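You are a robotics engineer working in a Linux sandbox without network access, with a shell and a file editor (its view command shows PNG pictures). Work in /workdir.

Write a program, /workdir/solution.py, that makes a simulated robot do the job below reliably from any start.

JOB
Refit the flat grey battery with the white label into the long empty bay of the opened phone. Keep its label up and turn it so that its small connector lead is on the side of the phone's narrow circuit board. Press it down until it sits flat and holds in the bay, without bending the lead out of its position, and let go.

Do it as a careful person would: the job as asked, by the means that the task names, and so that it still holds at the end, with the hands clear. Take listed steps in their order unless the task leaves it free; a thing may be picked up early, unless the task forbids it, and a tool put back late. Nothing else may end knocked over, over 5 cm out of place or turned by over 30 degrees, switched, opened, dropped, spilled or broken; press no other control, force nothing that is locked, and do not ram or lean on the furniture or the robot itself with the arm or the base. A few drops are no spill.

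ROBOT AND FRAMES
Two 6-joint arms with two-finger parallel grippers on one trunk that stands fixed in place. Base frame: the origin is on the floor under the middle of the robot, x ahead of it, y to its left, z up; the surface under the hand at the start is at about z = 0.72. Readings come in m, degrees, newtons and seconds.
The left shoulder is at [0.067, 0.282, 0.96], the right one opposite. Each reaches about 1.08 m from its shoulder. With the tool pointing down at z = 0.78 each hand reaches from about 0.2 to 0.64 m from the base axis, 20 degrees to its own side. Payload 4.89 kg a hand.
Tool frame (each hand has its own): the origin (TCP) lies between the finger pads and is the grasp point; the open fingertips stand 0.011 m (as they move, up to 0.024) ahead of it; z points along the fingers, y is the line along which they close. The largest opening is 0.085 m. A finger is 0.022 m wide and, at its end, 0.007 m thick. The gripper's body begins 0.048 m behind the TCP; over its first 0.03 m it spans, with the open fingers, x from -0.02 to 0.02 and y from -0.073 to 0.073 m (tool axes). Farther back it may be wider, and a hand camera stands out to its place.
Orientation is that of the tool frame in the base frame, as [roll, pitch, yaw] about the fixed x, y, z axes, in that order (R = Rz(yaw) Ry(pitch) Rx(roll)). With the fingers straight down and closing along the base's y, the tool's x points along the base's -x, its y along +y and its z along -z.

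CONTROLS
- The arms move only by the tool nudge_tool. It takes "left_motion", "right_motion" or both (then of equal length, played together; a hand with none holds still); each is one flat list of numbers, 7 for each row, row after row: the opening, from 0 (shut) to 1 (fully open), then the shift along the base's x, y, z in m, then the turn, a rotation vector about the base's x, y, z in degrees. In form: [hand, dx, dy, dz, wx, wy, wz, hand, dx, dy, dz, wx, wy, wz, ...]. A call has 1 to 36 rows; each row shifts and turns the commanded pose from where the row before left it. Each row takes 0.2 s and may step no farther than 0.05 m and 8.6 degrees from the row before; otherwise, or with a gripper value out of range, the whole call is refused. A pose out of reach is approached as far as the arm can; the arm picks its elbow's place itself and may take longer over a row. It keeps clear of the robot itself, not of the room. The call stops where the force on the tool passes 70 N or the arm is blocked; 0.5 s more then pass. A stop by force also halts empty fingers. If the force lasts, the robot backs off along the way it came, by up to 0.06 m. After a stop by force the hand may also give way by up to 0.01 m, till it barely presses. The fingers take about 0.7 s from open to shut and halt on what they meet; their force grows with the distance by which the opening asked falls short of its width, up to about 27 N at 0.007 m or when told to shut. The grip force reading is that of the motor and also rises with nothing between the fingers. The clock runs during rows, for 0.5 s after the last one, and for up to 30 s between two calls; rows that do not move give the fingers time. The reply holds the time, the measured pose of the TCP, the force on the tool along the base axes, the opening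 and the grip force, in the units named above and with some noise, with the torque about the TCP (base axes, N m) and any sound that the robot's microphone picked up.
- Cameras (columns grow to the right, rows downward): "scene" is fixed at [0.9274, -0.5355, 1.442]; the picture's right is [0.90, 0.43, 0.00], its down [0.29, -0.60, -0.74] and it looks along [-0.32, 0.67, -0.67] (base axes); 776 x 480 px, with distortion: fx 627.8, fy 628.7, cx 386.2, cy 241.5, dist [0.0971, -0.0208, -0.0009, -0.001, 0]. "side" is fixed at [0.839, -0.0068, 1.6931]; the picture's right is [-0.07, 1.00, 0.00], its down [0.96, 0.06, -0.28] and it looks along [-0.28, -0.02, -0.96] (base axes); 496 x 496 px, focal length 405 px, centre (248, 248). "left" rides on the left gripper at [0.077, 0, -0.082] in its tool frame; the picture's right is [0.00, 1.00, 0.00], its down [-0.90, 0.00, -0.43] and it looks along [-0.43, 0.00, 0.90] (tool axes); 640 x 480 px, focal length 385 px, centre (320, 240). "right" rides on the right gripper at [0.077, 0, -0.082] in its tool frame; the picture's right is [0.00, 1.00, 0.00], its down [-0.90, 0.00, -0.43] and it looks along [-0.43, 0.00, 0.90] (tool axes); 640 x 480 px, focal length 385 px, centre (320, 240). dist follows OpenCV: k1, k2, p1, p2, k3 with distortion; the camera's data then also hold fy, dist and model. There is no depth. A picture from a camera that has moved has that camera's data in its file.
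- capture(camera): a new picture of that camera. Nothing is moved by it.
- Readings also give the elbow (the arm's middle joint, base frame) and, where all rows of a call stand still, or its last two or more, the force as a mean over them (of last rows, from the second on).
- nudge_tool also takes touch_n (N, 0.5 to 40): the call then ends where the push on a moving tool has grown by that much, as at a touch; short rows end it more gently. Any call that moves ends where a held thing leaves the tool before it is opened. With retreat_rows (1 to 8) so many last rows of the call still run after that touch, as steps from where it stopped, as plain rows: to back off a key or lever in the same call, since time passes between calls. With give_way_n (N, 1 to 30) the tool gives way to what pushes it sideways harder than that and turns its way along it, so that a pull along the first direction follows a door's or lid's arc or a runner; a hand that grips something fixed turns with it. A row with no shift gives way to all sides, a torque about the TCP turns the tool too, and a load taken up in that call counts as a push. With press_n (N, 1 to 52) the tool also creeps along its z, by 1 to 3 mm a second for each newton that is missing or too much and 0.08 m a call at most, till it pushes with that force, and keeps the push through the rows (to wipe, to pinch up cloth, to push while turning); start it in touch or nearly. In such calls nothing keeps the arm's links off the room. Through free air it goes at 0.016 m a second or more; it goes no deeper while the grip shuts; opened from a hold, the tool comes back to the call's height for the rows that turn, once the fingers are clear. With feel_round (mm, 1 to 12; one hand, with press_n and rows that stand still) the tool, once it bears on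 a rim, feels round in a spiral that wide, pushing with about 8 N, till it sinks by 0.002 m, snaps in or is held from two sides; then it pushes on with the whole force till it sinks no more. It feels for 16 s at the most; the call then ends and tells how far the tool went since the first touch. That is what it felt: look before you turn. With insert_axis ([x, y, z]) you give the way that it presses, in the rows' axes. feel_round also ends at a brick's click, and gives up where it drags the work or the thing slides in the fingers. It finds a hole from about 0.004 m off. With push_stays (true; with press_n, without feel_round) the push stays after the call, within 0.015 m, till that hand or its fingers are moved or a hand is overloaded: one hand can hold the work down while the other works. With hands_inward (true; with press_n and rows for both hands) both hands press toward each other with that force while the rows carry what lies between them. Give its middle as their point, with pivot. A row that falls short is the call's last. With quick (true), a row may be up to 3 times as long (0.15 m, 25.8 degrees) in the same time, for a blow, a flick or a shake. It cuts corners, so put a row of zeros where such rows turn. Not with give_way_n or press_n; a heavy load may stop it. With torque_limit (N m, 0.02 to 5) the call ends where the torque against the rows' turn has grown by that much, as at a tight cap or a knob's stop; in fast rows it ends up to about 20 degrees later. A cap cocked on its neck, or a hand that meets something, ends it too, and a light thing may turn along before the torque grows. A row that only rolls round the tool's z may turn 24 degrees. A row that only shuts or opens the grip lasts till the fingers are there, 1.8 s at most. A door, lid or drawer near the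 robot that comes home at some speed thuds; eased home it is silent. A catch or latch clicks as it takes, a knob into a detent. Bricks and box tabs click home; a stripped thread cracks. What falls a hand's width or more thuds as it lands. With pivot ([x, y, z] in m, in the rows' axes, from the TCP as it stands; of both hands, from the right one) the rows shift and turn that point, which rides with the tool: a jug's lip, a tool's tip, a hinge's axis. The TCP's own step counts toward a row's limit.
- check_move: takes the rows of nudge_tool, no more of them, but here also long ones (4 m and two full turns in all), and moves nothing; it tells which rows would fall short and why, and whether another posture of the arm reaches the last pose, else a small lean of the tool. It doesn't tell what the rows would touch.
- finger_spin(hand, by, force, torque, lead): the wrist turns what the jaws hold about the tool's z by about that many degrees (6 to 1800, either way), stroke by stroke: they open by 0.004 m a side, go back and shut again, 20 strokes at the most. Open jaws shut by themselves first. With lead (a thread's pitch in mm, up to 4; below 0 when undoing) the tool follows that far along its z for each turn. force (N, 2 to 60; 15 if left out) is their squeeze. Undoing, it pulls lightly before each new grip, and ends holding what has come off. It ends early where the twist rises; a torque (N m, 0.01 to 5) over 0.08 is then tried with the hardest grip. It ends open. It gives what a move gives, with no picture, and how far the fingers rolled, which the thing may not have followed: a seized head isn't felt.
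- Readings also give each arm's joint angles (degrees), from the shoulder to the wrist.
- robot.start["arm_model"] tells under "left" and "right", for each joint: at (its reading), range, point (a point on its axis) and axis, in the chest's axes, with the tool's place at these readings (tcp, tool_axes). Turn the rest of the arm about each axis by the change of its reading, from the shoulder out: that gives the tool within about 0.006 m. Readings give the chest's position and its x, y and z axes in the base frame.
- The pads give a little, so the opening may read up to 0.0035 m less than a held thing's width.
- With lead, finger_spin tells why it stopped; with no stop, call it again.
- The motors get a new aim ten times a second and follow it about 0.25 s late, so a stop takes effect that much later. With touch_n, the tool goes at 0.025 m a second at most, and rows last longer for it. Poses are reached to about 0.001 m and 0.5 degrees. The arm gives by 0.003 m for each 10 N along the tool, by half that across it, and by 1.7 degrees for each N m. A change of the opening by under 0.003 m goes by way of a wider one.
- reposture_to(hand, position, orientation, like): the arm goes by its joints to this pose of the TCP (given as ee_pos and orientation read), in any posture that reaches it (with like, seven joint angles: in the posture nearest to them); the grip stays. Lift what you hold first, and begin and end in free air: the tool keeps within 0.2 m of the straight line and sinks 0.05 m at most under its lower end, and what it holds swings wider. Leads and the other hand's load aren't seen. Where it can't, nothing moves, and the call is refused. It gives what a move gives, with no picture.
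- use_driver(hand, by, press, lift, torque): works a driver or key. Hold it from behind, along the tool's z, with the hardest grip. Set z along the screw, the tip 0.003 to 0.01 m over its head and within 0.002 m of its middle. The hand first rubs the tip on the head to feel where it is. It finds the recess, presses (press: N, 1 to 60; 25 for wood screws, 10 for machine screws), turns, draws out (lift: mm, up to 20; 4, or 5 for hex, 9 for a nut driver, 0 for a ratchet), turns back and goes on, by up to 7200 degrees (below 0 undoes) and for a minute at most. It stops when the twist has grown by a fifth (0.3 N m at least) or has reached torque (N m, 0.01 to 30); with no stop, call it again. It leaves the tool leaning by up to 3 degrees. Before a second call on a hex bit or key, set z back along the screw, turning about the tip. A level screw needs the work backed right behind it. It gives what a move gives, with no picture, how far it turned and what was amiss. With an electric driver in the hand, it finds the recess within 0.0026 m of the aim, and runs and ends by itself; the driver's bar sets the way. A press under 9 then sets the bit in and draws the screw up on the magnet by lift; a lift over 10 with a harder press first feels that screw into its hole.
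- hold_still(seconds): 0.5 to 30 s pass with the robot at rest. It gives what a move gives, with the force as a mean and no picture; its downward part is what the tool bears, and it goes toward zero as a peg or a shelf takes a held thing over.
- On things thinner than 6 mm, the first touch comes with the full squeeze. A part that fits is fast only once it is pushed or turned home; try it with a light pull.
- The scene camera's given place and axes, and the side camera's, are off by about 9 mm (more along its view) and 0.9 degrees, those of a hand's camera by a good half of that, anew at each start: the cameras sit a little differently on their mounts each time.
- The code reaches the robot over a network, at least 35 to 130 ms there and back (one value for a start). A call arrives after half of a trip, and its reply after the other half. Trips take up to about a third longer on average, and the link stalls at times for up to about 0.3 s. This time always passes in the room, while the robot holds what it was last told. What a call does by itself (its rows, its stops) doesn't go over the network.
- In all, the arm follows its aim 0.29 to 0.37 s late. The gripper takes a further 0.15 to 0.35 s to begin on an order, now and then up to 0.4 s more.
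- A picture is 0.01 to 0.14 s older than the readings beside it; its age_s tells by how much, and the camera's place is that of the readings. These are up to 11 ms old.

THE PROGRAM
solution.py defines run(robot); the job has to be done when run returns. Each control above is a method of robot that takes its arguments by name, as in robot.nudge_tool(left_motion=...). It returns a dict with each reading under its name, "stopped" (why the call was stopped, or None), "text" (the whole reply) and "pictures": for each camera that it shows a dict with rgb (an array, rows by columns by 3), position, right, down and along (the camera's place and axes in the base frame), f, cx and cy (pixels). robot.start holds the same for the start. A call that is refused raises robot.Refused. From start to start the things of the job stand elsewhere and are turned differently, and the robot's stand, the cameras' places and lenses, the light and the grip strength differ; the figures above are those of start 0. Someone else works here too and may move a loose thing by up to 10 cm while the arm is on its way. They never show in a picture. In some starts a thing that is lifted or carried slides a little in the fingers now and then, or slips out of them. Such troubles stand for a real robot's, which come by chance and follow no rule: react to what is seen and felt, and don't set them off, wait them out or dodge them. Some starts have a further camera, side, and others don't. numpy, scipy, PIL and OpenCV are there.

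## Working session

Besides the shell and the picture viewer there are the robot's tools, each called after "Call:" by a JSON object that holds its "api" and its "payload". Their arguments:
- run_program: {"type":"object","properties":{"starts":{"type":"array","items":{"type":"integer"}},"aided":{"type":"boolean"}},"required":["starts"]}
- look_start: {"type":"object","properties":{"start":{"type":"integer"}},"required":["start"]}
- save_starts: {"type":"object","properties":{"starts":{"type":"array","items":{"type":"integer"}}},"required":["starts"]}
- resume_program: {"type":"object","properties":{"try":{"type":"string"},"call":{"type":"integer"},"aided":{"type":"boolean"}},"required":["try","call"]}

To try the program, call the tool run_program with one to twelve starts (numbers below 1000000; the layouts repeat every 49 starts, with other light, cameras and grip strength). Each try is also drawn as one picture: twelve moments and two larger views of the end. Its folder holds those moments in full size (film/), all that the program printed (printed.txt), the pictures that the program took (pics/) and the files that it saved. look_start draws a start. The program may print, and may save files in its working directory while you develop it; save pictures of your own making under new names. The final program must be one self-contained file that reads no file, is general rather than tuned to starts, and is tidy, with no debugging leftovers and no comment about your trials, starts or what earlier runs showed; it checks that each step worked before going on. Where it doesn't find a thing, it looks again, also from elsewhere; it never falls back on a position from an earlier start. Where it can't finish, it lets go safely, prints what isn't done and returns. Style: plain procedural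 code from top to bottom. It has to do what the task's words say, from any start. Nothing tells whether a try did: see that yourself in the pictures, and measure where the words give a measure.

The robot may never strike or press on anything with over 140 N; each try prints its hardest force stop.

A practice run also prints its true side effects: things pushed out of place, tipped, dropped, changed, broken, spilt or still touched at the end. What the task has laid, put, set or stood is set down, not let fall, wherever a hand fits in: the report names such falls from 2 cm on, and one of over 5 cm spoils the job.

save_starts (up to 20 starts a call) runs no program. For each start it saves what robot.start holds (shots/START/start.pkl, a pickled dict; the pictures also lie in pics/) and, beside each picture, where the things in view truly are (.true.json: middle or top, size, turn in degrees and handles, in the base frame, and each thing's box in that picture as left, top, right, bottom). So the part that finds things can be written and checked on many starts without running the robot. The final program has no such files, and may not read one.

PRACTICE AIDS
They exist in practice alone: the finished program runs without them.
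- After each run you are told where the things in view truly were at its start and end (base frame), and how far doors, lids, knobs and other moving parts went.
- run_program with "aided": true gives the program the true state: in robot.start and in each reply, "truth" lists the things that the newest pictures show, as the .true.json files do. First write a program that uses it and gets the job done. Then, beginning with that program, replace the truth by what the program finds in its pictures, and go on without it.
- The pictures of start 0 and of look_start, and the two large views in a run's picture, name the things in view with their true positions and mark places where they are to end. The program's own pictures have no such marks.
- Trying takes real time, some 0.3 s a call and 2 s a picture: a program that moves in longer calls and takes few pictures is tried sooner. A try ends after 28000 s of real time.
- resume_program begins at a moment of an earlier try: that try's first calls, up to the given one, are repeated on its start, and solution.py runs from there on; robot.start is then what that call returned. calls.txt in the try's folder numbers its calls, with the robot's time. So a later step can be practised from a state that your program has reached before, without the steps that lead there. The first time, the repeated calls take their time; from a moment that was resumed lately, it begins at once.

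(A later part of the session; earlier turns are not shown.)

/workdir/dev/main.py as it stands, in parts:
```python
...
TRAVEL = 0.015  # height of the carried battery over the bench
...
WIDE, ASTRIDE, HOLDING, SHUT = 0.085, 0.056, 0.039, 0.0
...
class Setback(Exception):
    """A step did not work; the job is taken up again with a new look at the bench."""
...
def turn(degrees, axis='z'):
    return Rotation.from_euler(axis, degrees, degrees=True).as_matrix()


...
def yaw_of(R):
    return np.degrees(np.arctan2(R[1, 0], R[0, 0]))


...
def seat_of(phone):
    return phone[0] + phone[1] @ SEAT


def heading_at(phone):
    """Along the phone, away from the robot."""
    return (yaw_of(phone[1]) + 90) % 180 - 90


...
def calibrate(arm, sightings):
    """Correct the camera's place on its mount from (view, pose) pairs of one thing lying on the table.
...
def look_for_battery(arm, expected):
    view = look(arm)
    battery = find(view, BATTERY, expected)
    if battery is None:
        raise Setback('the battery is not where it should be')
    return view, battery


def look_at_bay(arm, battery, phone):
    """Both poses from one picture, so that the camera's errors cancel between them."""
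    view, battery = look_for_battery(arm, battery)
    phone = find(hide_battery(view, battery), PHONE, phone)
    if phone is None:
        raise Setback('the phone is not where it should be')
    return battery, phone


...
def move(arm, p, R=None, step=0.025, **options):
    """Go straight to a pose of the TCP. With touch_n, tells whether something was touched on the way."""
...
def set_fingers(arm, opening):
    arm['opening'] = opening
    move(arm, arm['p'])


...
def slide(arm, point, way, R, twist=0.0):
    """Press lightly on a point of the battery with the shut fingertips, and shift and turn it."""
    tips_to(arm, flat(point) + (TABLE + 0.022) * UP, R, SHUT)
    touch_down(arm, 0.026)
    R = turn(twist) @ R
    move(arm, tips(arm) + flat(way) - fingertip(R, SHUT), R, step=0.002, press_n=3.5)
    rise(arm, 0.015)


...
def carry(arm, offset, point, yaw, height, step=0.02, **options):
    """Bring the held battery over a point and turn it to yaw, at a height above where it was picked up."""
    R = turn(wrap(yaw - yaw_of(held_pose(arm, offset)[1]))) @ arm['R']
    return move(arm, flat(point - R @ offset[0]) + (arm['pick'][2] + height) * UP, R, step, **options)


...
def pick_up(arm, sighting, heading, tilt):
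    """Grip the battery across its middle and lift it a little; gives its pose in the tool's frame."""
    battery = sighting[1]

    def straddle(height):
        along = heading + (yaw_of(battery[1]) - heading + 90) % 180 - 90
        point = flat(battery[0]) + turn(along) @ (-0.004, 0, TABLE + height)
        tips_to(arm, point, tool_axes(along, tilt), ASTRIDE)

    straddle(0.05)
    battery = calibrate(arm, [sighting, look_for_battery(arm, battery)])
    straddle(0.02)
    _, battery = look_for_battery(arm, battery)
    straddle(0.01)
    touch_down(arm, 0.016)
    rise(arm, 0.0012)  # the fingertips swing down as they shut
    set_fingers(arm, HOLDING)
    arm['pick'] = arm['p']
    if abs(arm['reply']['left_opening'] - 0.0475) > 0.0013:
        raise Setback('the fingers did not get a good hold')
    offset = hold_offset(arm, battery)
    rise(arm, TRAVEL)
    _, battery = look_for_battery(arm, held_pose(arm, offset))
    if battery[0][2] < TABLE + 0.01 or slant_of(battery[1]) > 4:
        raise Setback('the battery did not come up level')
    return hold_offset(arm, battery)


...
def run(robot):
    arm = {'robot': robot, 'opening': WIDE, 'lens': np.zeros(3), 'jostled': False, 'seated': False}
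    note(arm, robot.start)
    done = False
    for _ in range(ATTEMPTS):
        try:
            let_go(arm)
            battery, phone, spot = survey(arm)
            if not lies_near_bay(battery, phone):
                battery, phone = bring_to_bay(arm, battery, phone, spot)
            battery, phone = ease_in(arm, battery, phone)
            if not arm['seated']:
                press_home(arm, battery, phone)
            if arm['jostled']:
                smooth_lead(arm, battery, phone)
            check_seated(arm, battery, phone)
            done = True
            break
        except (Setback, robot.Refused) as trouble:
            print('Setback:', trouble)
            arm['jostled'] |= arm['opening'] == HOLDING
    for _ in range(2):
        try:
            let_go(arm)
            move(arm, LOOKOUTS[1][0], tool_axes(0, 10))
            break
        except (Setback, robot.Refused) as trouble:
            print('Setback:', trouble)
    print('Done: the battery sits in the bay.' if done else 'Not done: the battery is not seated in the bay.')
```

```bash
cd /workdir/dev; python - <<'EOF'
s=open('main.py').read()
def sub(a,b):
    global s
    assert s.count(a)==1,a
    s=s.replace(a,b)
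sub("R, step=0.002, press_n=3.5)","R, step, press_n=4)")
sub("""    R = turn(twist) @ R
    move(arm, tips""","""    R = turn(twist) @ R
    step = max(0.002, np.linalg.norm(way) / 14)
    move(arm, tips""")
sub("""    battery = calibrate(arm, [sighting, look_for_battery(arm, battery)])
""","""    view, battery = look_for_battery(arm, battery)
    if not arm['calibrated']:
        battery = calibrate(arm, [sighting, (view, battery)])
""")
sub("""        raise Setback('the fingers did not get a good hold')
""","""        arm['calibrated'] = False
        raise Setback('the fingers did not get a good hold')
    arm['calibrated'] = True
""")
sub("""    arm = {'robot': robot, 'opening': WIDE, 'lens': np.zeros(3), 'jostled': False, 'seated': False}
""","""    arm = {'robot': robot, 'opening': WIDE, 'lens': np.zeros(3),
           'calibrated': False, 'jostled': False, 'seated': False}
""")
open('main.py','w').write(s)
EOF
cat > inject_tail.py <<'EOF'

_lay = lay_in; _N = [0]
def lay_in(arm, offset, phone, lane):
    _N[0] += 1
    rng = np.random.default_rng(int(abs(phone[0][0]) * 1e7) % 100000)
    if _N[0] > 2 or (_N[0] == 2 and rng.random() < 0.3): return _lay(arm, offset, phone, lane)
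    seat = seat_of(phone); w = np.array([seat[0] - 0.04, lane, seat[2]])
    u = rng.uniform(-1.0, 1.0) if _N[0] == 1 else rng.uniform(0, 1)
    carry(arm, offset, (arm['p'][0], lane, 0), yaw_of(phone[1]), TRAVEL)
    if u > 0: carry(arm, offset, w, yaw_of(phone[1]), TRAVEL)
    p = (w + u * (seat - w) if u > 0 else w + (0.07 * u, 0, 0)) + (0, rng.normal() * 0.004, 0)
    carry(arm, offset, p, yaw_of(phone[1]) + rng.normal() * 2, TRAVEL)
    set_fingers(arm, ASTRIDE); arm['jostled'] = True
    raise Setback('INJECTED drop u=%.2f off %s' % (u, ((p - seat) @ turn(heading_at(phone)))[:2] * 1000))
EOF
cd ..; cat dev/main.py dev/debug_tail.py dev/inject_tail.py > solution.py
```

```text
(no output)
```

Call:
{"api": "run_program", "payload": {"starts": [6,8,9,10,11,12,13,14], "aided": true}}

```text
start 6: the program ran to its end; ended at 195 s after 125 calls; force stops 0; side effects: none; picture: runs/024_start6/film.png
truly, at the start (base frame, m): opened phone middle [0.902, 0.015, 0.723], turned 158.0 degrees; navy curtain middle [0.624, -0.382, 1.033], its own corners [[0.604, -0.549, 0.153], [0.633, -0.208, 0.154], [0.637, -0.205, 1.91], [0.619, -0.55, 1.91]], 2% lying open; alcohol bottle cap middle [0.4, -0.1, 0.822], turned 90.0 degrees; lamp lower arm middle [0.839, 0.308, 0.942], turned to -0.0 degrees (shut -15.0, open 35.0); glass screen guard middle [0.652, 0.271, 0.72], turned 142.0 degrees; repair book cover middle [0.645, 0.438, 0.734], turned to -0.0 degrees (shut 0.0, open 180.0); plastic spudger middle [0.5, 0.3, 0.723], turned 90.0 degrees; sealed cleaner tin middle [0.729, 0.173, 0.788], turned 83.0 degrees; repair book middle [0.645, 0.438, 0.727], turned 86.0 degrees; white wiping rag middle [0.743, 0.313, 0.724], its own corners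 [[0.743, 0.214, 0.721], [0.679, 0.306, 0.721], [0.746, 0.407, 0.721], [0.681, 0.321, 0.723]], 58% lying open; alcohol bottle middle [0.4, -0.1, 0.766], turned 90.0 degrees; phone display middle [0.777, 0.167, 0.792], turned 173.0 degrees; lamp swivel middle [0.818, 0.338, 0.767], turned to -0.0 degrees (shut -70.0, open 70.0); nipper handle middle [0.787, 0.24, 0.728], turned to -0.0 degrees (shut 0.0, open 28.0); toothpick pot cap middle [0.759, -0.126, 0.784], turned 90.0 degrees; parts case handle middle [0.415, 0.05, 0.806], turned to -0.0 degrees (shut 0.0, open 178.0)
truly, at the end (base frame, m): opened phone middle [0.902, 0.015, 0.723], turned 158.0 degrees; toothpick pot cap middle [0.759, -0.126, 0.784], turned 90.0 degrees; sealed cleaner tin middle [0.729, 0.173, 0.788], turned 83.0 degrees; phone display middle [0.777, 0.167, 0.792], turned 173.0 degrees; navy curtain middle [0.624, -0.382, 1.033], its own corners [[0.604, -0.549, 0.153], [0.633, -0.208, 0.154], [0.637, -0.205, 1.91], [0.619, -0.55, 1.91]], 2% lying open; toothpick middle [0.755, -0.115, 0.753], turned 90.0 degrees; toothpick middle [0.754, -0.122, 0.753], turned 90.0 degrees; toothpick middle [0.768, -0.119, 0.753], turned 90.0 degrees; toothpick middle [0.759, -0.123, 0.753], turned 90.0 degrees; toothpick middle [0.75, -0.129, 0.753], turned 90.0 degrees; board screw middle [0.835, 0.013, 0.724], turned 158.0 degrees; toothpick middle [0.769, -0.127, 0.753], turned 90.0 degrees; antenna plate middle [0.838, 0.038, 0.725], turned 158.0 degrees; toothpick pot middle [0.759, -0.126, 0.752], turned 90.0 degrees; toothpick middle [0.769, -0.132, 0.753], turned 90.0 degrees; camera bracket middle [0.85, 0.064, 0.725], turned 158.0 degrees
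truly, parts that move: lamp lower arm turns from -15 (shut) to 35 (open) degrees: -0 at the start, -0 to -0 on the way, -0 at the end; repair book cover turns from 0 (shut) to 180 (open) degrees: -0 at the start, -0 to -0 on the way, -0 at the end; lamp swivel turns from -70 (shut) to 70 (open) degrees: -0 at the start, -0 to -0 on the way, -0 at the end; nipper handle turns from 0 (shut) to 28 (open) degrees: -0 at the start, -0 to -0 on the way, -0 at the end; parts case handle turns from 0 (shut) to 178 (open) degrees: -0 at the start, -0 to -0 on the way, -0 at the end; phone battery lead turns from 0 (shut) to 95 (open) degrees: -0 at the start, -0 to 4.7 on the way, -0 at the end; driver swivel cap turns from 0 (shut) to 360 (open) degrees: 0 at the start, 0 to 0 on the way, 0 at the end; parts case latch turns from 0 (shut) to 80 (open) degrees: 0 at the start, 0 to 0 on the way, 0 at the end
Setback: INJECTED drop u=-0.68 off [-87.1 -17.1]
Setback: INJECTED drop u=0.16 off [-37.3   2.7]
Done: the battery sits in the bay.

start 8: the program ran to its end; ended at 209 s after 139 calls; force stops 0; side effects: none; picture: runs/024_start8/film.png
truly, at the start (base frame, m): opened phone middle [0.909, 0.085, 0.723], turned 177.0 degrees; navy curtain middle [0.624, -0.332, 1.033], its own corners [[0.604, -0.499, 0.153], [0.633, -0.158, 0.154], [0.637, -0.155, 1.91], [0.619, -0.5, 1.91]], 2% lying open; alcohol bottle cap middle [0.4, -0.05, 0.822], turned 90.0 degrees; plastic spudger middle [0.5, 0.35, 0.723], turned 90.0 degrees; alcohol bottle middle [0.4, -0.05, 0.766], turned 90.0 degrees; toothpick pot cap middle [0.759, -0.076, 0.784], turned 90.0 degrees; parts case handle middle [0.415, 0.1, 0.806], turned to -0.0 degrees (shut 0.0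, open 178.0); toothpick middle [0.75, -0.079, 0.753], turned 90.0 degrees; glass screen guard middle [0.652, 0.321, 0.72], turned 142.0 degrees; parts case lid middle [0.4, 0.1, 0.792], turned to -0.0 degrees (shut 0.0, open 100.0); toothpick pot middle [0.759, -0.076, 0.752], turned 90.0 degrees; sealed cleaner tin middle [0.729, 0.223, 0.788], turned 83.0 degrees; teal precision screwdriver middle [0.5, 0.156, 0.728], turned 90.0 degrees; parts case latch middle [0.442, 0.1, 0.756], turned to 0.0 degrees (shut 0.0, open 80.0); repair book cover middle [0.645, 0.488, 0.734], turned to -0.0 degrees (shut 0.0, open 180.0); lamp lower arm middle [0.839, 0.358, 0.942], turned to -0.0 degrees (shut -15.0, open 35.0)
truly, at the end (base frame, m): opened phone middle [0.909, 0.08, 0.723], turned 179.0 degrees; toothpick pot cap middle [0.759, -0.076, 0.784], turned 90.0 degrees; toothpick pot middle [0.759, -0.076, 0.752], turned 90.0 degrees; navy curtain middle [0.624, -0.332, 1.033], its own corners [[0.604, -0.499, 0.153], [0.633, -0.158, 0.154], [0.637, -0.155, 1.91], [0.619, -0.5, 1.91]], 2% lying open; board screw middle [0.837, 0.058, 0.724], turned 179.0 degrees; board screw middle [0.847, 0.055, 0.724], turned 179.0 degrees; antenna plate middle [0.842, 0.08, 0.725], turned 179.0 degrees; phone display middle [0.777, 0.217, 0.792], turned 173.0 degrees; sealed cleaner tin middle [0.729, 0.223, 0.788], turned 83.0 degrees; sim tray middle [0.861, -0.078, 0.746], turned 96.0 degrees; tiny screw middle [0.842, 0.101, 0.725], turned 179.0 degrees; alcohol bottle cap middle [0.4, -0.05, 0.822], turned 90.0 degrees; sim card middle [0.865, -0.077, 0.747], turned 96.0 degrees; camera bracket middle [0.843, 0.108, 0.725], turned 179.0 degrees; rear camera module middle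 [0.846, 0.108, 0.723], turned 179.0 degrees; phone case middle [0.866, -0.081, 0.749], turned 132.0 degrees
truly, parts that move: parts case handle turns from 0 (shut) to 178 (open) degrees: -0 at the start, -0 to -0 on the way, -0 at the end; parts case lid turns from 0 (shut) to 100 (open) degrees: -0 at the start, -0 to -0 on the way, -0 at the end; parts case latch turns from 0 (shut) to 80 (open) degrees: 0 at the start, 0 to 0 on the way, 0 at the end; repair book cover turns from 0 (shut) to 180 (open) degrees: -0 at the start, -0 to -0 on the way, -0 at the end; lamp lower arm turns from -15 (shut) to 35 (open) degrees: -0 at the start, -0 to -0 on the way, -0 at the end; phone battery lead turns from 0 (shut) to 95 (open) degrees: -0 at the start, -0 to 2.6 on the way, -0 at the end; driver swivel cap turns from 0 (shut) to 360 (open) degrees: 0 at the start, 0 to 0 on the way, 0 at the end; tweezer leaf turns from 0 (shut) to 3 (open) degrees: -0 at the start, -0 to -0 on the way, -0 at the end
Setback: INJECTED drop u=-0.14 off [-49.7  -2.7]
Setback: INJECTED drop u=0.69 off [-12.5   3.8]
Done: the battery sits in the bay.

start 9: the program ran to its end; ended at 203 s after 131 calls; force stops 0; side effects: battery cover was pushed out of place; picture: runs/024_start9/film.png
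truly, at the start (base frame, m): opened phone middle [0.892, 0.004, 0.723], turned 6.0 degrees; sealed cleaner tin middle [0.729, 0.173, 0.788], turned 83.0 degrees; alcohol bottle cap middle [0.4, -0.1, 0.822], turned 90.0 degrees; lamp lower arm middle [0.839, 0.308, 0.942], turned to -0.0 degrees (shut -15.0, open 35.0); navy curtain middle [0.624, -0.382, 1.033], its own corners [[0.604, -0.549, 0.153], [0.633, -0.208, 0.154], [0.637, -0.205, 1.91], [0.619, -0.55, 1.91]], 2% lying open; glass screen guard middle [0.652, 0.271, 0.72], turned 142.0 degrees; phone display middle [0.777, 0.167, 0.792], turned 173.0 degrees; white wiping rag middle [0.743, 0.313, 0.724], its own corners [[0.743, 0.214, 0.721], [0.679, 0.306, 0.721], [0.746, 0.407, 0.721], [0.681, 0.321, 0.723]], 58% lying open; alcohol bottle middle [0.4, -0.1, 0.766], turned 90.0 degrees; plastic spudger middle [0.5, 0.3, 0.723], turned 90.0 degrees; lamp swivel middle [0.818, 0.338, 0.767], turned to -0.0 degrees (shut -70.0, open 70.0); nipper handle middle [0.787, 0.24, 0.728], turned to -0.0 degrees (shut 0.0, open 28.0); repair book cover middle [0.645, 0.438, 0.734], turned to -0.0 degrees (shut 0.0, open 180.0); repair book middle [0.645, 0.438, 0.727], turned 86.0 degrees; black flex board middle [0.808, 0.236, 0.721], turned 90.0 degrees; steel nippers middle [0.811, 0.22, 0.723], turned 90.0 degrees
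truly, at the end (base frame, m): opened phone middle [0.892, 0.004, 0.723], turned 6.0 degrees; toothpick pot cap middle [0.759, -0.126, 0.784], turned 90.0 degrees; phone display middle [0.777, 0.167, 0.792], turned 173.0 degrees; alcohol bottle cap middle [0.4, -0.1, 0.822], turned 90.0 degrees; sealed cleaner tin middle [0.729, 0.173, 0.788], turned 83.0 degrees; battery cover middle [0.785, 0.012, 0.72], turned -20.0 degrees; navy curtain middle [0.624, -0.382, 1.033], its own corners [[0.604, -0.549, 0.153], [0.633, -0.208, 0.154], [0.637, -0.205, 1.91], [0.619, -0.55, 1.91]], 2% lying open; toothpick middle [0.755, -0.115, 0.753], turned 90.0 degrees; board screw middle [0.82, 0.011, 0.724], turned 6.0 degrees; toothpick middle [0.754, -0.122, 0.753], turned 90.0 degrees; toothpick middle [0.759, -0.123, 0.753], turned 90.0 degrees; toothpick middle [0.75, -0.129, 0.753], turned 90.0 degrees; toothpick middle [0.756, -0.13, 0.753], turned 90.0 degrees; board screw middle [0.827, -0.029, 0.724], turned 6.0 degrees; toothpick pot middle [0.759, -0.126, 0.752], turned 90.0 degrees; board screw middle [0.836, -0.02, 0.725], turned 6.0 degrees
truly, parts that move: lamp lower arm turns from -15 (shut) to 35 (open) degrees: -0 at the start, -0 to -0 on the way, -0 at the end; lamp swivel turns from -70 (shut) to 70 (open) degrees: -0 at the start, -0 to -0 on the way, -0 at the end; nipper handle turns from 0 (shut) to 28 (open) degrees: -0 at the start, -0 to -0 on the way, -0 at the end; repair book cover turns from 0 (shut) to 180 (open) degrees: -0 at the start, -0 to -0 on the way, -0 at the end; phone battery lead turns from 0 (shut) to 95 (open) degrees: -0 at the start, -0 to -0 on the way, -0 at the end; parts case handle turns from 0 (shut) to 178 (open) degrees: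 -0 at the start, -0 to -0 on the way, -0 at the end; driver swivel cap turns from 0 (shut) to 360 (open) degrees: 0 at the start, 0 to 0 on the way, 0 at the end; parts case latch turns from 0 (shut) to 80 (open) degrees: 0 at the start, 0 to 0 on the way, 0 at the end
Setback: the battery slipped out of the fingers
Setback: INJECTED drop u=0.52 off [-18.2   8.9]
Done: the battery sits in the bay.

start 10: the program ran to its end; ended at 239 s after 182 calls; force stops 0; side effects: none; picture: runs/024_start10/film.png
truly, at the start (base frame, m): opened phone middle [0.94, 0.071, 0.723], turned -162.0 degrees; alcohol bottle cap middle [0.45, -0.05, 0.822], turned 90.0 degrees; alcohol bottle middle [0.45, -0.05, 0.766], turned 90.0 degrees; parts case handle middle [0.465, 0.1, 0.806], turned to -0.0 degrees (shut 0.0, open 178.0); navy curtain middle [0.674, -0.332, 1.033], its own corners [[0.654, -0.499, 0.153], [0.683, -0.158, 0.154], [0.687, -0.155, 1.91], [0.669, -0.5, 1.91]], 2% lying open; parts case lid middle [0.45, 0.1, 0.792], turned to -0.0 degrees (shut 0.0, open 100.0); parts case latch middle [0.492, 0.1, 0.756], turned to 0.0 degrees (shut 0.0, open 80.0); driver swivel cap middle [0.55, 0.087, 0.726], turned to 0.0 degrees (shut 0.0, open 360.0); teal precision screwdriver middle [0.55, 0.156, 0.728], turned 90.0 degrees; amber tape roll middle [0.444, 0.074, 0.729], turned 87.0 degrees; toothpick pot cap middle [0.809, -0.076, 0.784], turned 90.0 degrees; plastic spudger middle [0.55, 0.35, 0.723], turned 90.0 degrees; sealed cleaner tin middle [0.779, 0.223, 0.788], turned 83.0 degrees; aluminium parts case middle [0.45, 0.1, 0.745], turned 90.0 degrees; toothpick middle [0.8, -0.079, 0.753], turned 90.0 degrees; toothpick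 middle [0.804, -0.072, 0.753], turned 90.0 degrees
truly, at the end (base frame, m): opened phone middle [0.941, 0.072, 0.723], turned -162.0 degrees; alcohol bottle cap middle [0.45, -0.05, 0.822], turned 90.0 degrees; toothpick pot cap middle [0.809, -0.076, 0.784], turned 90.0 degrees; alcohol bottle middle [0.45, -0.05, 0.766], turned 90.0 degrees; toothpick middle [0.805, -0.065, 0.753], turned 90.0 degrees; toothpick middle [0.804, -0.072, 0.753], turned 90.0 degrees; toothpick middle [0.8, -0.079, 0.753], turned 90.0 degrees; toothpick middle [0.806, -0.08, 0.753], turned 90.0 degrees; toothpick middle [0.818, -0.069, 0.753], turned 90.0 degrees; toothpick pot middle [0.809, -0.076, 0.752], turned 90.0 degrees; toothpick middle [0.819, -0.077, 0.753], turned 90.0 degrees; toothpick middle [0.819, -0.082, 0.753], turned 90.0 degrees; toothpick middle [0.814, -0.086, 0.753], turned 90.0 degrees; sealed cleaner tin middle [0.779, 0.223, 0.788], turned 83.0 degrees; tiny screw middle [0.871, 0.069, 0.725], turned -162.0 degrees; camera bracket middle [0.869, 0.076, 0.725], turned -162.0 degrees
truly, parts that move: parts case handle turns from 0 (shut) to 178 (open) degrees: -0 at the start, -0 to -0 on the way, -0 at the end; parts case lid turns from 0 (shut) to 100 (open) degrees: -0 at the start, -0 to -0 on the way, -0 at the end; parts case latch turns from 0 (shut) to 80 (open) degrees: 0 at the start, 0 to 0 on the way, 0 at the end; driver swivel cap turns from 0 (shut) to 360 (open) degrees: 0 at the start, 0 to 0 on the way, 0 at the end; phone battery lead turns from 0 (shut) to 95 (open) degrees: -0 at the start, -0 to -0 on the way, -0 at the end
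Setback: the battery slipped out of the fingers
Setback: the battery slipped out of the fingers
Setback: the battery did not come up level
Setback: the battery slipped out of the fingers
Done: the battery sits in the bay.

start 11: the program ran to its end; ended at 190 s after 123 calls; force stops 0; side effects: none; picture: runs/024_start11/film.png
truly, at the start (base frame, m): opened phone middle [0.902, 0.028, 0.723], turned 4.0 degrees; navy curtain middle [0.624, -0.382, 1.033], its own corners [[0.604, -0.549, 0.153], [0.633, -0.208, 0.154], [0.637, -0.205, 1.91], [0.619, -0.55, 1.91]], 2% lying open; lamp lower arm middle [0.839, 0.308, 0.942], turned to -0.0 degrees (shut -15.0, open 35.0); glass screen guard middle [0.652, 0.271, 0.72], turned 142.0 degrees; sealed cleaner tin middle [0.729, 0.173, 0.788], turned 83.0 degrees; alcohol bottle cap middle [0.4, -0.1, 0.822], turned 90.0 degrees; white wiping rag middle [0.743, 0.313, 0.724], its own corners [[0.743, 0.214, 0.721], [0.679, 0.306, 0.721], [0.746, 0.407, 0.721], [0.681, 0.321, 0.723]], 58% lying open; phone display middle [0.777, 0.167, 0.792], turned 173.0 degrees; plastic spudger middle [0.5, 0.3, 0.723], turned 90.0 degrees; repair book cover middle [0.645, 0.438, 0.734], turned to -0.0 degrees (shut 0.0, open 180.0); repair book middle [0.645, 0.438, 0.727], turned 86.0 degrees; lamp swivel middle [0.818, 0.338, 0.767], turned to -0.0 degrees (shut -70.0, open 70.0); alcohol bottle middle [0.4, -0.1, 0.766], turned 90.0 degrees; nipper handle middle [0.787, 0.24, 0.728], turned to -0.0 degrees (shut 0.0, open 28.0); black flex board middle [0.808, 0.236, 0.721], turned 90.0 degrees; steel nippers middle [0.811, 0.22, 0.723], turned 90.0 degrees
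truly, at the end (base frame, m): opened phone middle [0.901, 0.027, 0.723], turned 4.0 degrees; toothpick pot cap middle [0.759, -0.126, 0.784], turned 90.0 degrees; phone display middle [0.777, 0.167, 0.792], turned 173.0 degrees; sealed cleaner tin middle [0.729, 0.173, 0.788], turned 83.0 degrees; navy curtain middle [0.624, -0.382, 1.033], its own corners [[0.604, -0.549, 0.153], [0.633, -0.208, 0.154], [0.637, -0.205, 1.91], [0.619, -0.55, 1.91]], 2% lying open; toothpick middle [0.755, -0.115, 0.753], turned 90.0 degrees; alcohol bottle cap middle [0.4, -0.1, 0.822], turned 90.0 degrees; toothpick middle [0.754, -0.122, 0.753], turned 90.0 degrees; board screw middle [0.829, 0.036, 0.724], turned 4.0 degrees; toothpick middle [0.75, -0.129, 0.753], turned 90.0 degrees; toothpick middle [0.756, -0.13, 0.753], turned 90.0 degrees; board screw middle [0.835, -0.004, 0.724], turned 4.0 degrees; battery cover middle [0.793, 0.102, 0.72], turned -9.0 degrees; toothpick pot middle [0.759, -0.126, 0.752], turned 90.0 degrees; toothpick middle [0.769, -0.132, 0.753], turned 90.0 degrees; board screw middle [0.843, 0.004, 0.725], turned 4.0 degrees
truly, parts that move: lamp lower arm turns from -15 (shut) to 35 (open) degrees: -0 at the start, -0 to -0 on the way, -0 at the end; repair book cover turns from 0 (shut) to 180 (open) degrees: -0 at the start, -0 to -0 on the way, -0 at the end; lamp swivel turns from -70 (shut) to 70 (open) degrees: -0 at the start, -0 to -0 on the way, -0 at the end; nipper handle turns from 0 (shut) to 28 (open) degrees: -0 at the start, -0 to -0 on the way, -0 at the end; phone battery lead turns from 0 (shut) to 95 (open) degrees: -0 at the start, -0 to -0 on the way, -0 at the end; parts case handle turns from 0 (shut) to 178 (open) degrees: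 -0 at the start, -0 to -0 on the way, -0 at the end; driver swivel cap turns from 0 (shut) to 360 (open) degrees: 0 at the start, 0 to 0 on the way, 0 at the end; parts case latch turns from 0 (shut) to 80 (open) degrees: 0 at the start, 0 to 0 on the way, 0 at the end
Setback: INJECTED drop u=-0.81 off [-96.2  11.9]
Setback: INJECTED drop u=0.32 off [-27.1   3.5]
Done: the battery sits in the bay.

start 12: the program ran to its end; ended at 196 s after 123 calls; force stops 0; side effects: none; picture: runs/024_start12/film.png
truly, at the start (base frame, m): opened phone middle [0.894, -0.019, 0.723], turned -9.0 degrees; alcohol bottle cap middle [0.4, -0.15, 0.822], turned 90.0 degrees; glass screen guard middle [0.652, 0.221, 0.72], turned 142.0 degrees; alcohol bottle middle [0.4, -0.15, 0.766], turned 90.0 degrees; lamp lower arm middle [0.839, 0.258, 0.942], turned to -0.0 degrees (shut -15.0, open 35.0); repair book cover middle [0.645, 0.388, 0.734], turned to -0.0 degrees (shut 0.0, open 180.0); plastic spudger middle [0.5, 0.25, 0.723], turned 90.0 degrees; repair book middle [0.645, 0.388, 0.727], turned 86.0 degrees; sealed cleaner tin middle [0.729, 0.123, 0.788], turned 83.0 degrees; navy curtain middle [0.624, -0.432, 1.033], its own corners [[0.604, -0.599, 0.153], [0.633, -0.258, 0.154], [0.637, -0.255, 1.91], [0.619, -0.6, 1.91]], 2% lying open; white wiping rag middle [0.743, 0.263, 0.724], its own corners [[0.743, 0.164, 0.721], [0.679, 0.256, 0.721], [0.746, 0.357, 0.721], [0.681, 0.271, 0.723]], 58% lying open; phone display middle [0.777, 0.117, 0.792], turned 173.0 degrees; parts case handle middle [0.415, 0.0, 0.806], turned to -0.0 degrees (shut 0.0, open 178.0); lamp swivel middle [0.818, 0.288, 0.767], turned to -0.0 degrees (shut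 -70.0, open 70.0); parts case lid middle [0.4, 0.0, 0.792], turned to -0.0 degrees (shut 0.0, open 100.0); nipper handle middle [0.787, 0.19, 0.728], turned to -0.0 degrees (shut 0.0, open 28.0)
truly, at the end (base frame, m): opened phone middle [0.893, -0.018, 0.723], turned -9.0 degrees; sealed cleaner tin middle [0.729, 0.123, 0.788], turned 83.0 degrees; phone display middle [0.777, 0.117, 0.792], turned 173.0 degrees; alcohol bottle cap middle [0.4, -0.15, 0.822], turned 90.0 degrees; board screw middle [0.825, 0.007, 0.724], turned -9.0 degrees; board screw middle [0.822, -0.034, 0.724], turned -9.0 degrees; board screw middle [0.832, -0.028, 0.725], turned -9.0 degrees; battery cover middle [0.815, 0.084, 0.72], turned 140.0 degrees; alcohol bottle middle [0.4, -0.15, 0.766], turned 90.0 degrees; toothpick pot cap middle [0.759, -0.176, 0.784], turned 90.0 degrees; phone battery lead middle [0.858, -0.035, 0.724], turned to -0.0 degrees (shut 0.0, open 95.0); board screw middle [0.853, -0.047, 0.723], turned -9.0 degrees; toothpick middle [0.755, -0.165, 0.753], turned 90.0 degrees; navy curtain middle [0.624, -0.432, 1.033], its own corners [[0.604, -0.599, 0.153], [0.633, -0.258, 0.154], [0.637, -0.255, 1.91], [0.619, -0.6, 1.91]], 2% lying open; black mini screwdriver middle [0.868, 0.116, 0.724], turned 58.0 degrees; steel probe middle [0.862, 0.095, 0.722], turned 60.0 degrees
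truly, parts that move: lamp lower arm turns from -15 (shut) to 35 (open) degrees: -0 at the start, -0 to -0 on the way, -0 at the end; repair book cover turns from 0 (shut) to 180 (open) degrees: -0 at the start, -0 to -0 on the way, -0 at the end; parts case handle turns from 0 (shut) to 178 (open) degrees: -0 at the start, -0 to -0 on the way, -0 at the end; lamp swivel turns from -70 (shut) to 70 (open) degrees: -0 at the start, -0 to -0 on the way, -0 at the end; parts case lid turns from 0 (shut) to 100 (open) degrees: -0 at the start, -0 to -0 on the way, -0 at the end; nipper handle turns from 0 (shut) to 28 (open) degrees: -0 at the start, -0 to -0 on the way, -0 at the end; phone battery lead turns from 0 (shut) to 95 (open) degrees: -0 at the start, -0 to -0 on the way, -0 at the end; driver swivel cap turns from 0 (shut) to 360 (open) degrees: 0 at the start, 0 to 0 on the way, 0 at the end
Setback: INJECTED drop u=-0.51 off [-75.6  -8.1]
Setback: INJECTED drop u=0.10 off [-36.  -4.]
Done: the battery sits in the bay.

start 13: the program ran to its end; ended at 126 s after 83 calls; force stops 0; side effects: none; picture: runs/024_start13/film.png
truly, at the start (base frame, m): opened phone middle [0.936, 0.069, 0.723], turned -162.0 degrees; navy curtain middle [0.674, -0.332, 1.033], its own corners [[0.654, -0.499, 0.153], [0.683, -0.158, 0.154], [0.687, -0.155, 1.91], [0.669, -0.5, 1.91]], 2% lying open; plastic spudger middle [0.55, 0.35, 0.723], turned 90.0 degrees; parts case handle middle [0.465, 0.1, 0.806], turned to -0.0 degrees (shut 0.0, open 178.0); alcohol bottle cap middle [0.45, -0.05, 0.822], turned 90.0 degrees; parts case lid middle [0.45, 0.1, 0.792], turned to -0.0 degrees (shut 0.0, open 100.0); teal precision screwdriver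 middle [0.55, 0.156, 0.728], turned 90.0 degrees; spare flex board middle [0.446, 0.126, 0.74], turned 27.0 degrees; parts case latch middle [0.492, 0.1, 0.756], turned to 0.0 degrees (shut 0.0, open 80.0); glass screen guard middle [0.702, 0.321, 0.72], turned 142.0 degrees; rosin block middle [0.446, 0.122, 0.731], turned 95.0 degrees; aluminium parts case middle [0.45, 0.1, 0.745], turned 90.0 degrees; alcohol bottle middle [0.45, -0.05, 0.766], turned 90.0 degrees; driver swivel cap middle [0.55, 0.087, 0.726], turned to 0.0 degrees (shut 0.0, open 360.0); spare flex board middle [0.438, 0.076, 0.736], turned 113.0 degrees; repair book cover middle [0.695, 0.488, 0.734], turned to -0.0 degrees (shut 0.0, open 180.0)
truly, at the end (base frame, m): opened phone middle [0.937, 0.069, 0.723], turned -162.0 degrees; navy curtain middle [0.674, -0.332, 1.033], its own corners [[0.654, -0.499, 0.153], [0.683, -0.158, 0.154], [0.687, -0.155, 1.91], [0.669, -0.5, 1.91]], 2% lying open; toothpick pot cap middle [0.809, -0.076, 0.784], turned 90.0 degrees; toothpick pot middle [0.809, -0.076, 0.752], turned 90.0 degrees; toothpick middle [0.814, -0.086, 0.753], turned 90.0 degrees; tiny screw middle [0.867, 0.067, 0.725], turned -162.0 degrees; camera bracket middle [0.865, 0.074, 0.725], turned -162.0 degrees; tiny screw middle [0.864, 0.08, 0.725], turned -162.0 degrees; antenna plate middle [0.874, 0.046, 0.725], turned -162.0 degrees; board screw middle [0.877, 0.024, 0.724], turned -162.0 degrees; rear camera module middle [0.869, 0.074, 0.723], turned -162.0 degrees; sealed cleaner tin middle [0.779, 0.223, 0.788], turned 83.0 degrees; board screw middle [0.887, 0.025, 0.724], turned -162.0 degrees; phone display middle [0.827, 0.217, 0.792], turned 173.0 degrees; alcohol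 bottle cap middle [0.45, -0.05, 0.822], turned 90.0 degrees; driver swivel cap middle [0.55, 0.087, 0.726], turned to 0.0 degrees (shut 0.0, open 360.0)
truly, parts that move: parts case handle turns from 0 (shut) to 178 (open) degrees: -0 at the start, -0 to -0 on the way, -0 at the end; parts case lid turns from 0 (shut) to 100 (open) degrees: -0 at the start, -0 to -0 on the way, -0 at the end; parts case latch turns from 0 (shut) to 80 (open) degrees: 0 at the start, 0 to 0 on the way, 0 at the end; driver swivel cap turns from 0 (shut) to 360 (open) degrees: 0 at the start, 0 to 0 on the way, 0 at the end; repair book cover turns from 0 (shut) to 180 (open) degrees: -0 at the start, -0 to -0 on the way, -0 at the end; phone battery lead turns from 0 (shut) to 95 (open) degrees: -0 at the start, -0 to 2.4 on the way, -0 at the end
Setback: INJECTED drop u=0.76 off [-7.3  8.3]
Done: the battery sits in the bay.

start 14: the program ran to its end; ended at 135 s after 119 calls; force stops 0; side effects: none; picture: runs/024_start14/film.png
truly, at the start (base frame, m): opened phone middle [0.97, 0.026, 0.723], turned 15.0 degrees; navy curtain middle [0.674, -0.383, 1.033], its own corners [[0.654, -0.552, 0.153], [0.686, -0.211, 0.154], [0.687, -0.205, 1.91], [0.669, -0.55, 1.91]], 2% lying open; plastic spudger middle [0.55, 0.3, 0.723], turned 90.0 degrees; glass screen guard middle [0.702, 0.271, 0.72], turned 142.0 degrees; repair book cover middle [0.695, 0.438, 0.734], turned to -0.0 degrees (shut 0.0, open 180.0); repair book middle [0.695, 0.438, 0.727], turned 86.0 degrees; alcohol bottle cap middle [0.45, -0.1, 0.822], turned 90.0 degrees; sealed cleaner tin middle [0.779, 0.173, 0.788], turned 83.0 degrees; white wiping rag middle [0.793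, 0.313, 0.724], its own corners [[0.793, 0.214, 0.721], [0.729, 0.306, 0.721], [0.796, 0.407, 0.721], [0.731, 0.321, 0.723]], 58% lying open; teal precision screwdriver middle [0.55, 0.106, 0.728], turned 90.0 degrees; steel parts dish middle [0.64, 0.555, 0.728], turned 90.0 degrees; parts case handle middle [0.465, 0.05, 0.806], turned to -0.0 degrees (shut 0.0, open 178.0); alcohol bottle middle [0.45, -0.1, 0.766], turned 90.0 degrees; parts case lid middle [0.45, 0.05, 0.792], turned to -0.0 degrees (shut 0.0, open 100.0); parts case latch middle [0.492, 0.05, 0.756], turned to 0.0 degrees (shut 0.0, open 80.0); phone display middle [0.827, 0.167, 0.792], turned 173.0 degrees
truly, at the end (base frame, m): opened phone middle [0.97, 0.026, 0.723], turned 15.0 degrees; navy curtain middle [0.675, -0.383, 1.033], its own corners [[0.654, -0.551, 0.153], [0.686, -0.21, 0.154], [0.687, -0.205, 1.91], [0.669, -0.55, 1.91]], 2% lying open; sealed cleaner tin middle [0.779, 0.173, 0.788], turned 83.0 degrees; toothpick pot cap middle [0.809, -0.126, 0.784], turned 90.0 degrees; phone display middle [0.827, 0.167, 0.792], turned 173.0 degrees; toothpick middle [0.805, -0.115, 0.753], turned 90.0 degrees; toothpick middle [0.804, -0.122, 0.753], turned 90.0 degrees; toothpick middle [0.8, -0.129, 0.753], turned 90.0 degrees; toothpick middle [0.806, -0.13, 0.753], turned 90.0 degrees; toothpick pot middle [0.809, -0.126, 0.752], turned 90.0 degrees; toothpick middle [0.819, -0.132, 0.753], turned 90.0 degrees; battery cover middle [0.849, 0.079, 0.72], turned 1.0 degrees; driver swivel cap middle [0.55, 0.037, 0.726], turned to 0.0 degrees (shut 0.0, open 360.0); board screw middle [0.898, 0.022, 0.724], turned 15.0 degrees; teal precision screwdriver middle [0.55, 0.106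, 0.728], turned 90.0 degrees; alcohol bottle cap middle [0.45, -0.1, 0.822], turned 90.0 degrees
truly, parts that move: repair book cover turns from 0 (shut) to 180 (open) degrees: -0 at the start, -0 to -0 on the way, -0 at the end; parts case handle turns from 0 (shut) to 178 (open) degrees: -0 at the start, -0 to -0 on the way, -0 at the end; parts case lid turns from 0 (shut) to 100 (open) degrees: -0 at the start, -0 to -0 on the way, -0 at the end; parts case latch turns from 0 (shut) to 80 (open) degrees: 0 at the start, 0 to 0 on the way, 0 at the end; lamp lower arm turns from -15 (shut) to 35 (open) degrees: -0 at the start, -0 to -0 on the way, -0 at the end; driver swivel cap turns from 0 (shut) to 360 (open) degrees: 0 at the start, 0 to 0 on the way, 0 at the end; phone battery lead turns from 0 (shut) to 95 (open) degrees: -0 at the start, -0 to 0.1 on the way, -0 at the end
Setback: the battery slipped out of the fingers
Done: the battery sits in the bay.
```

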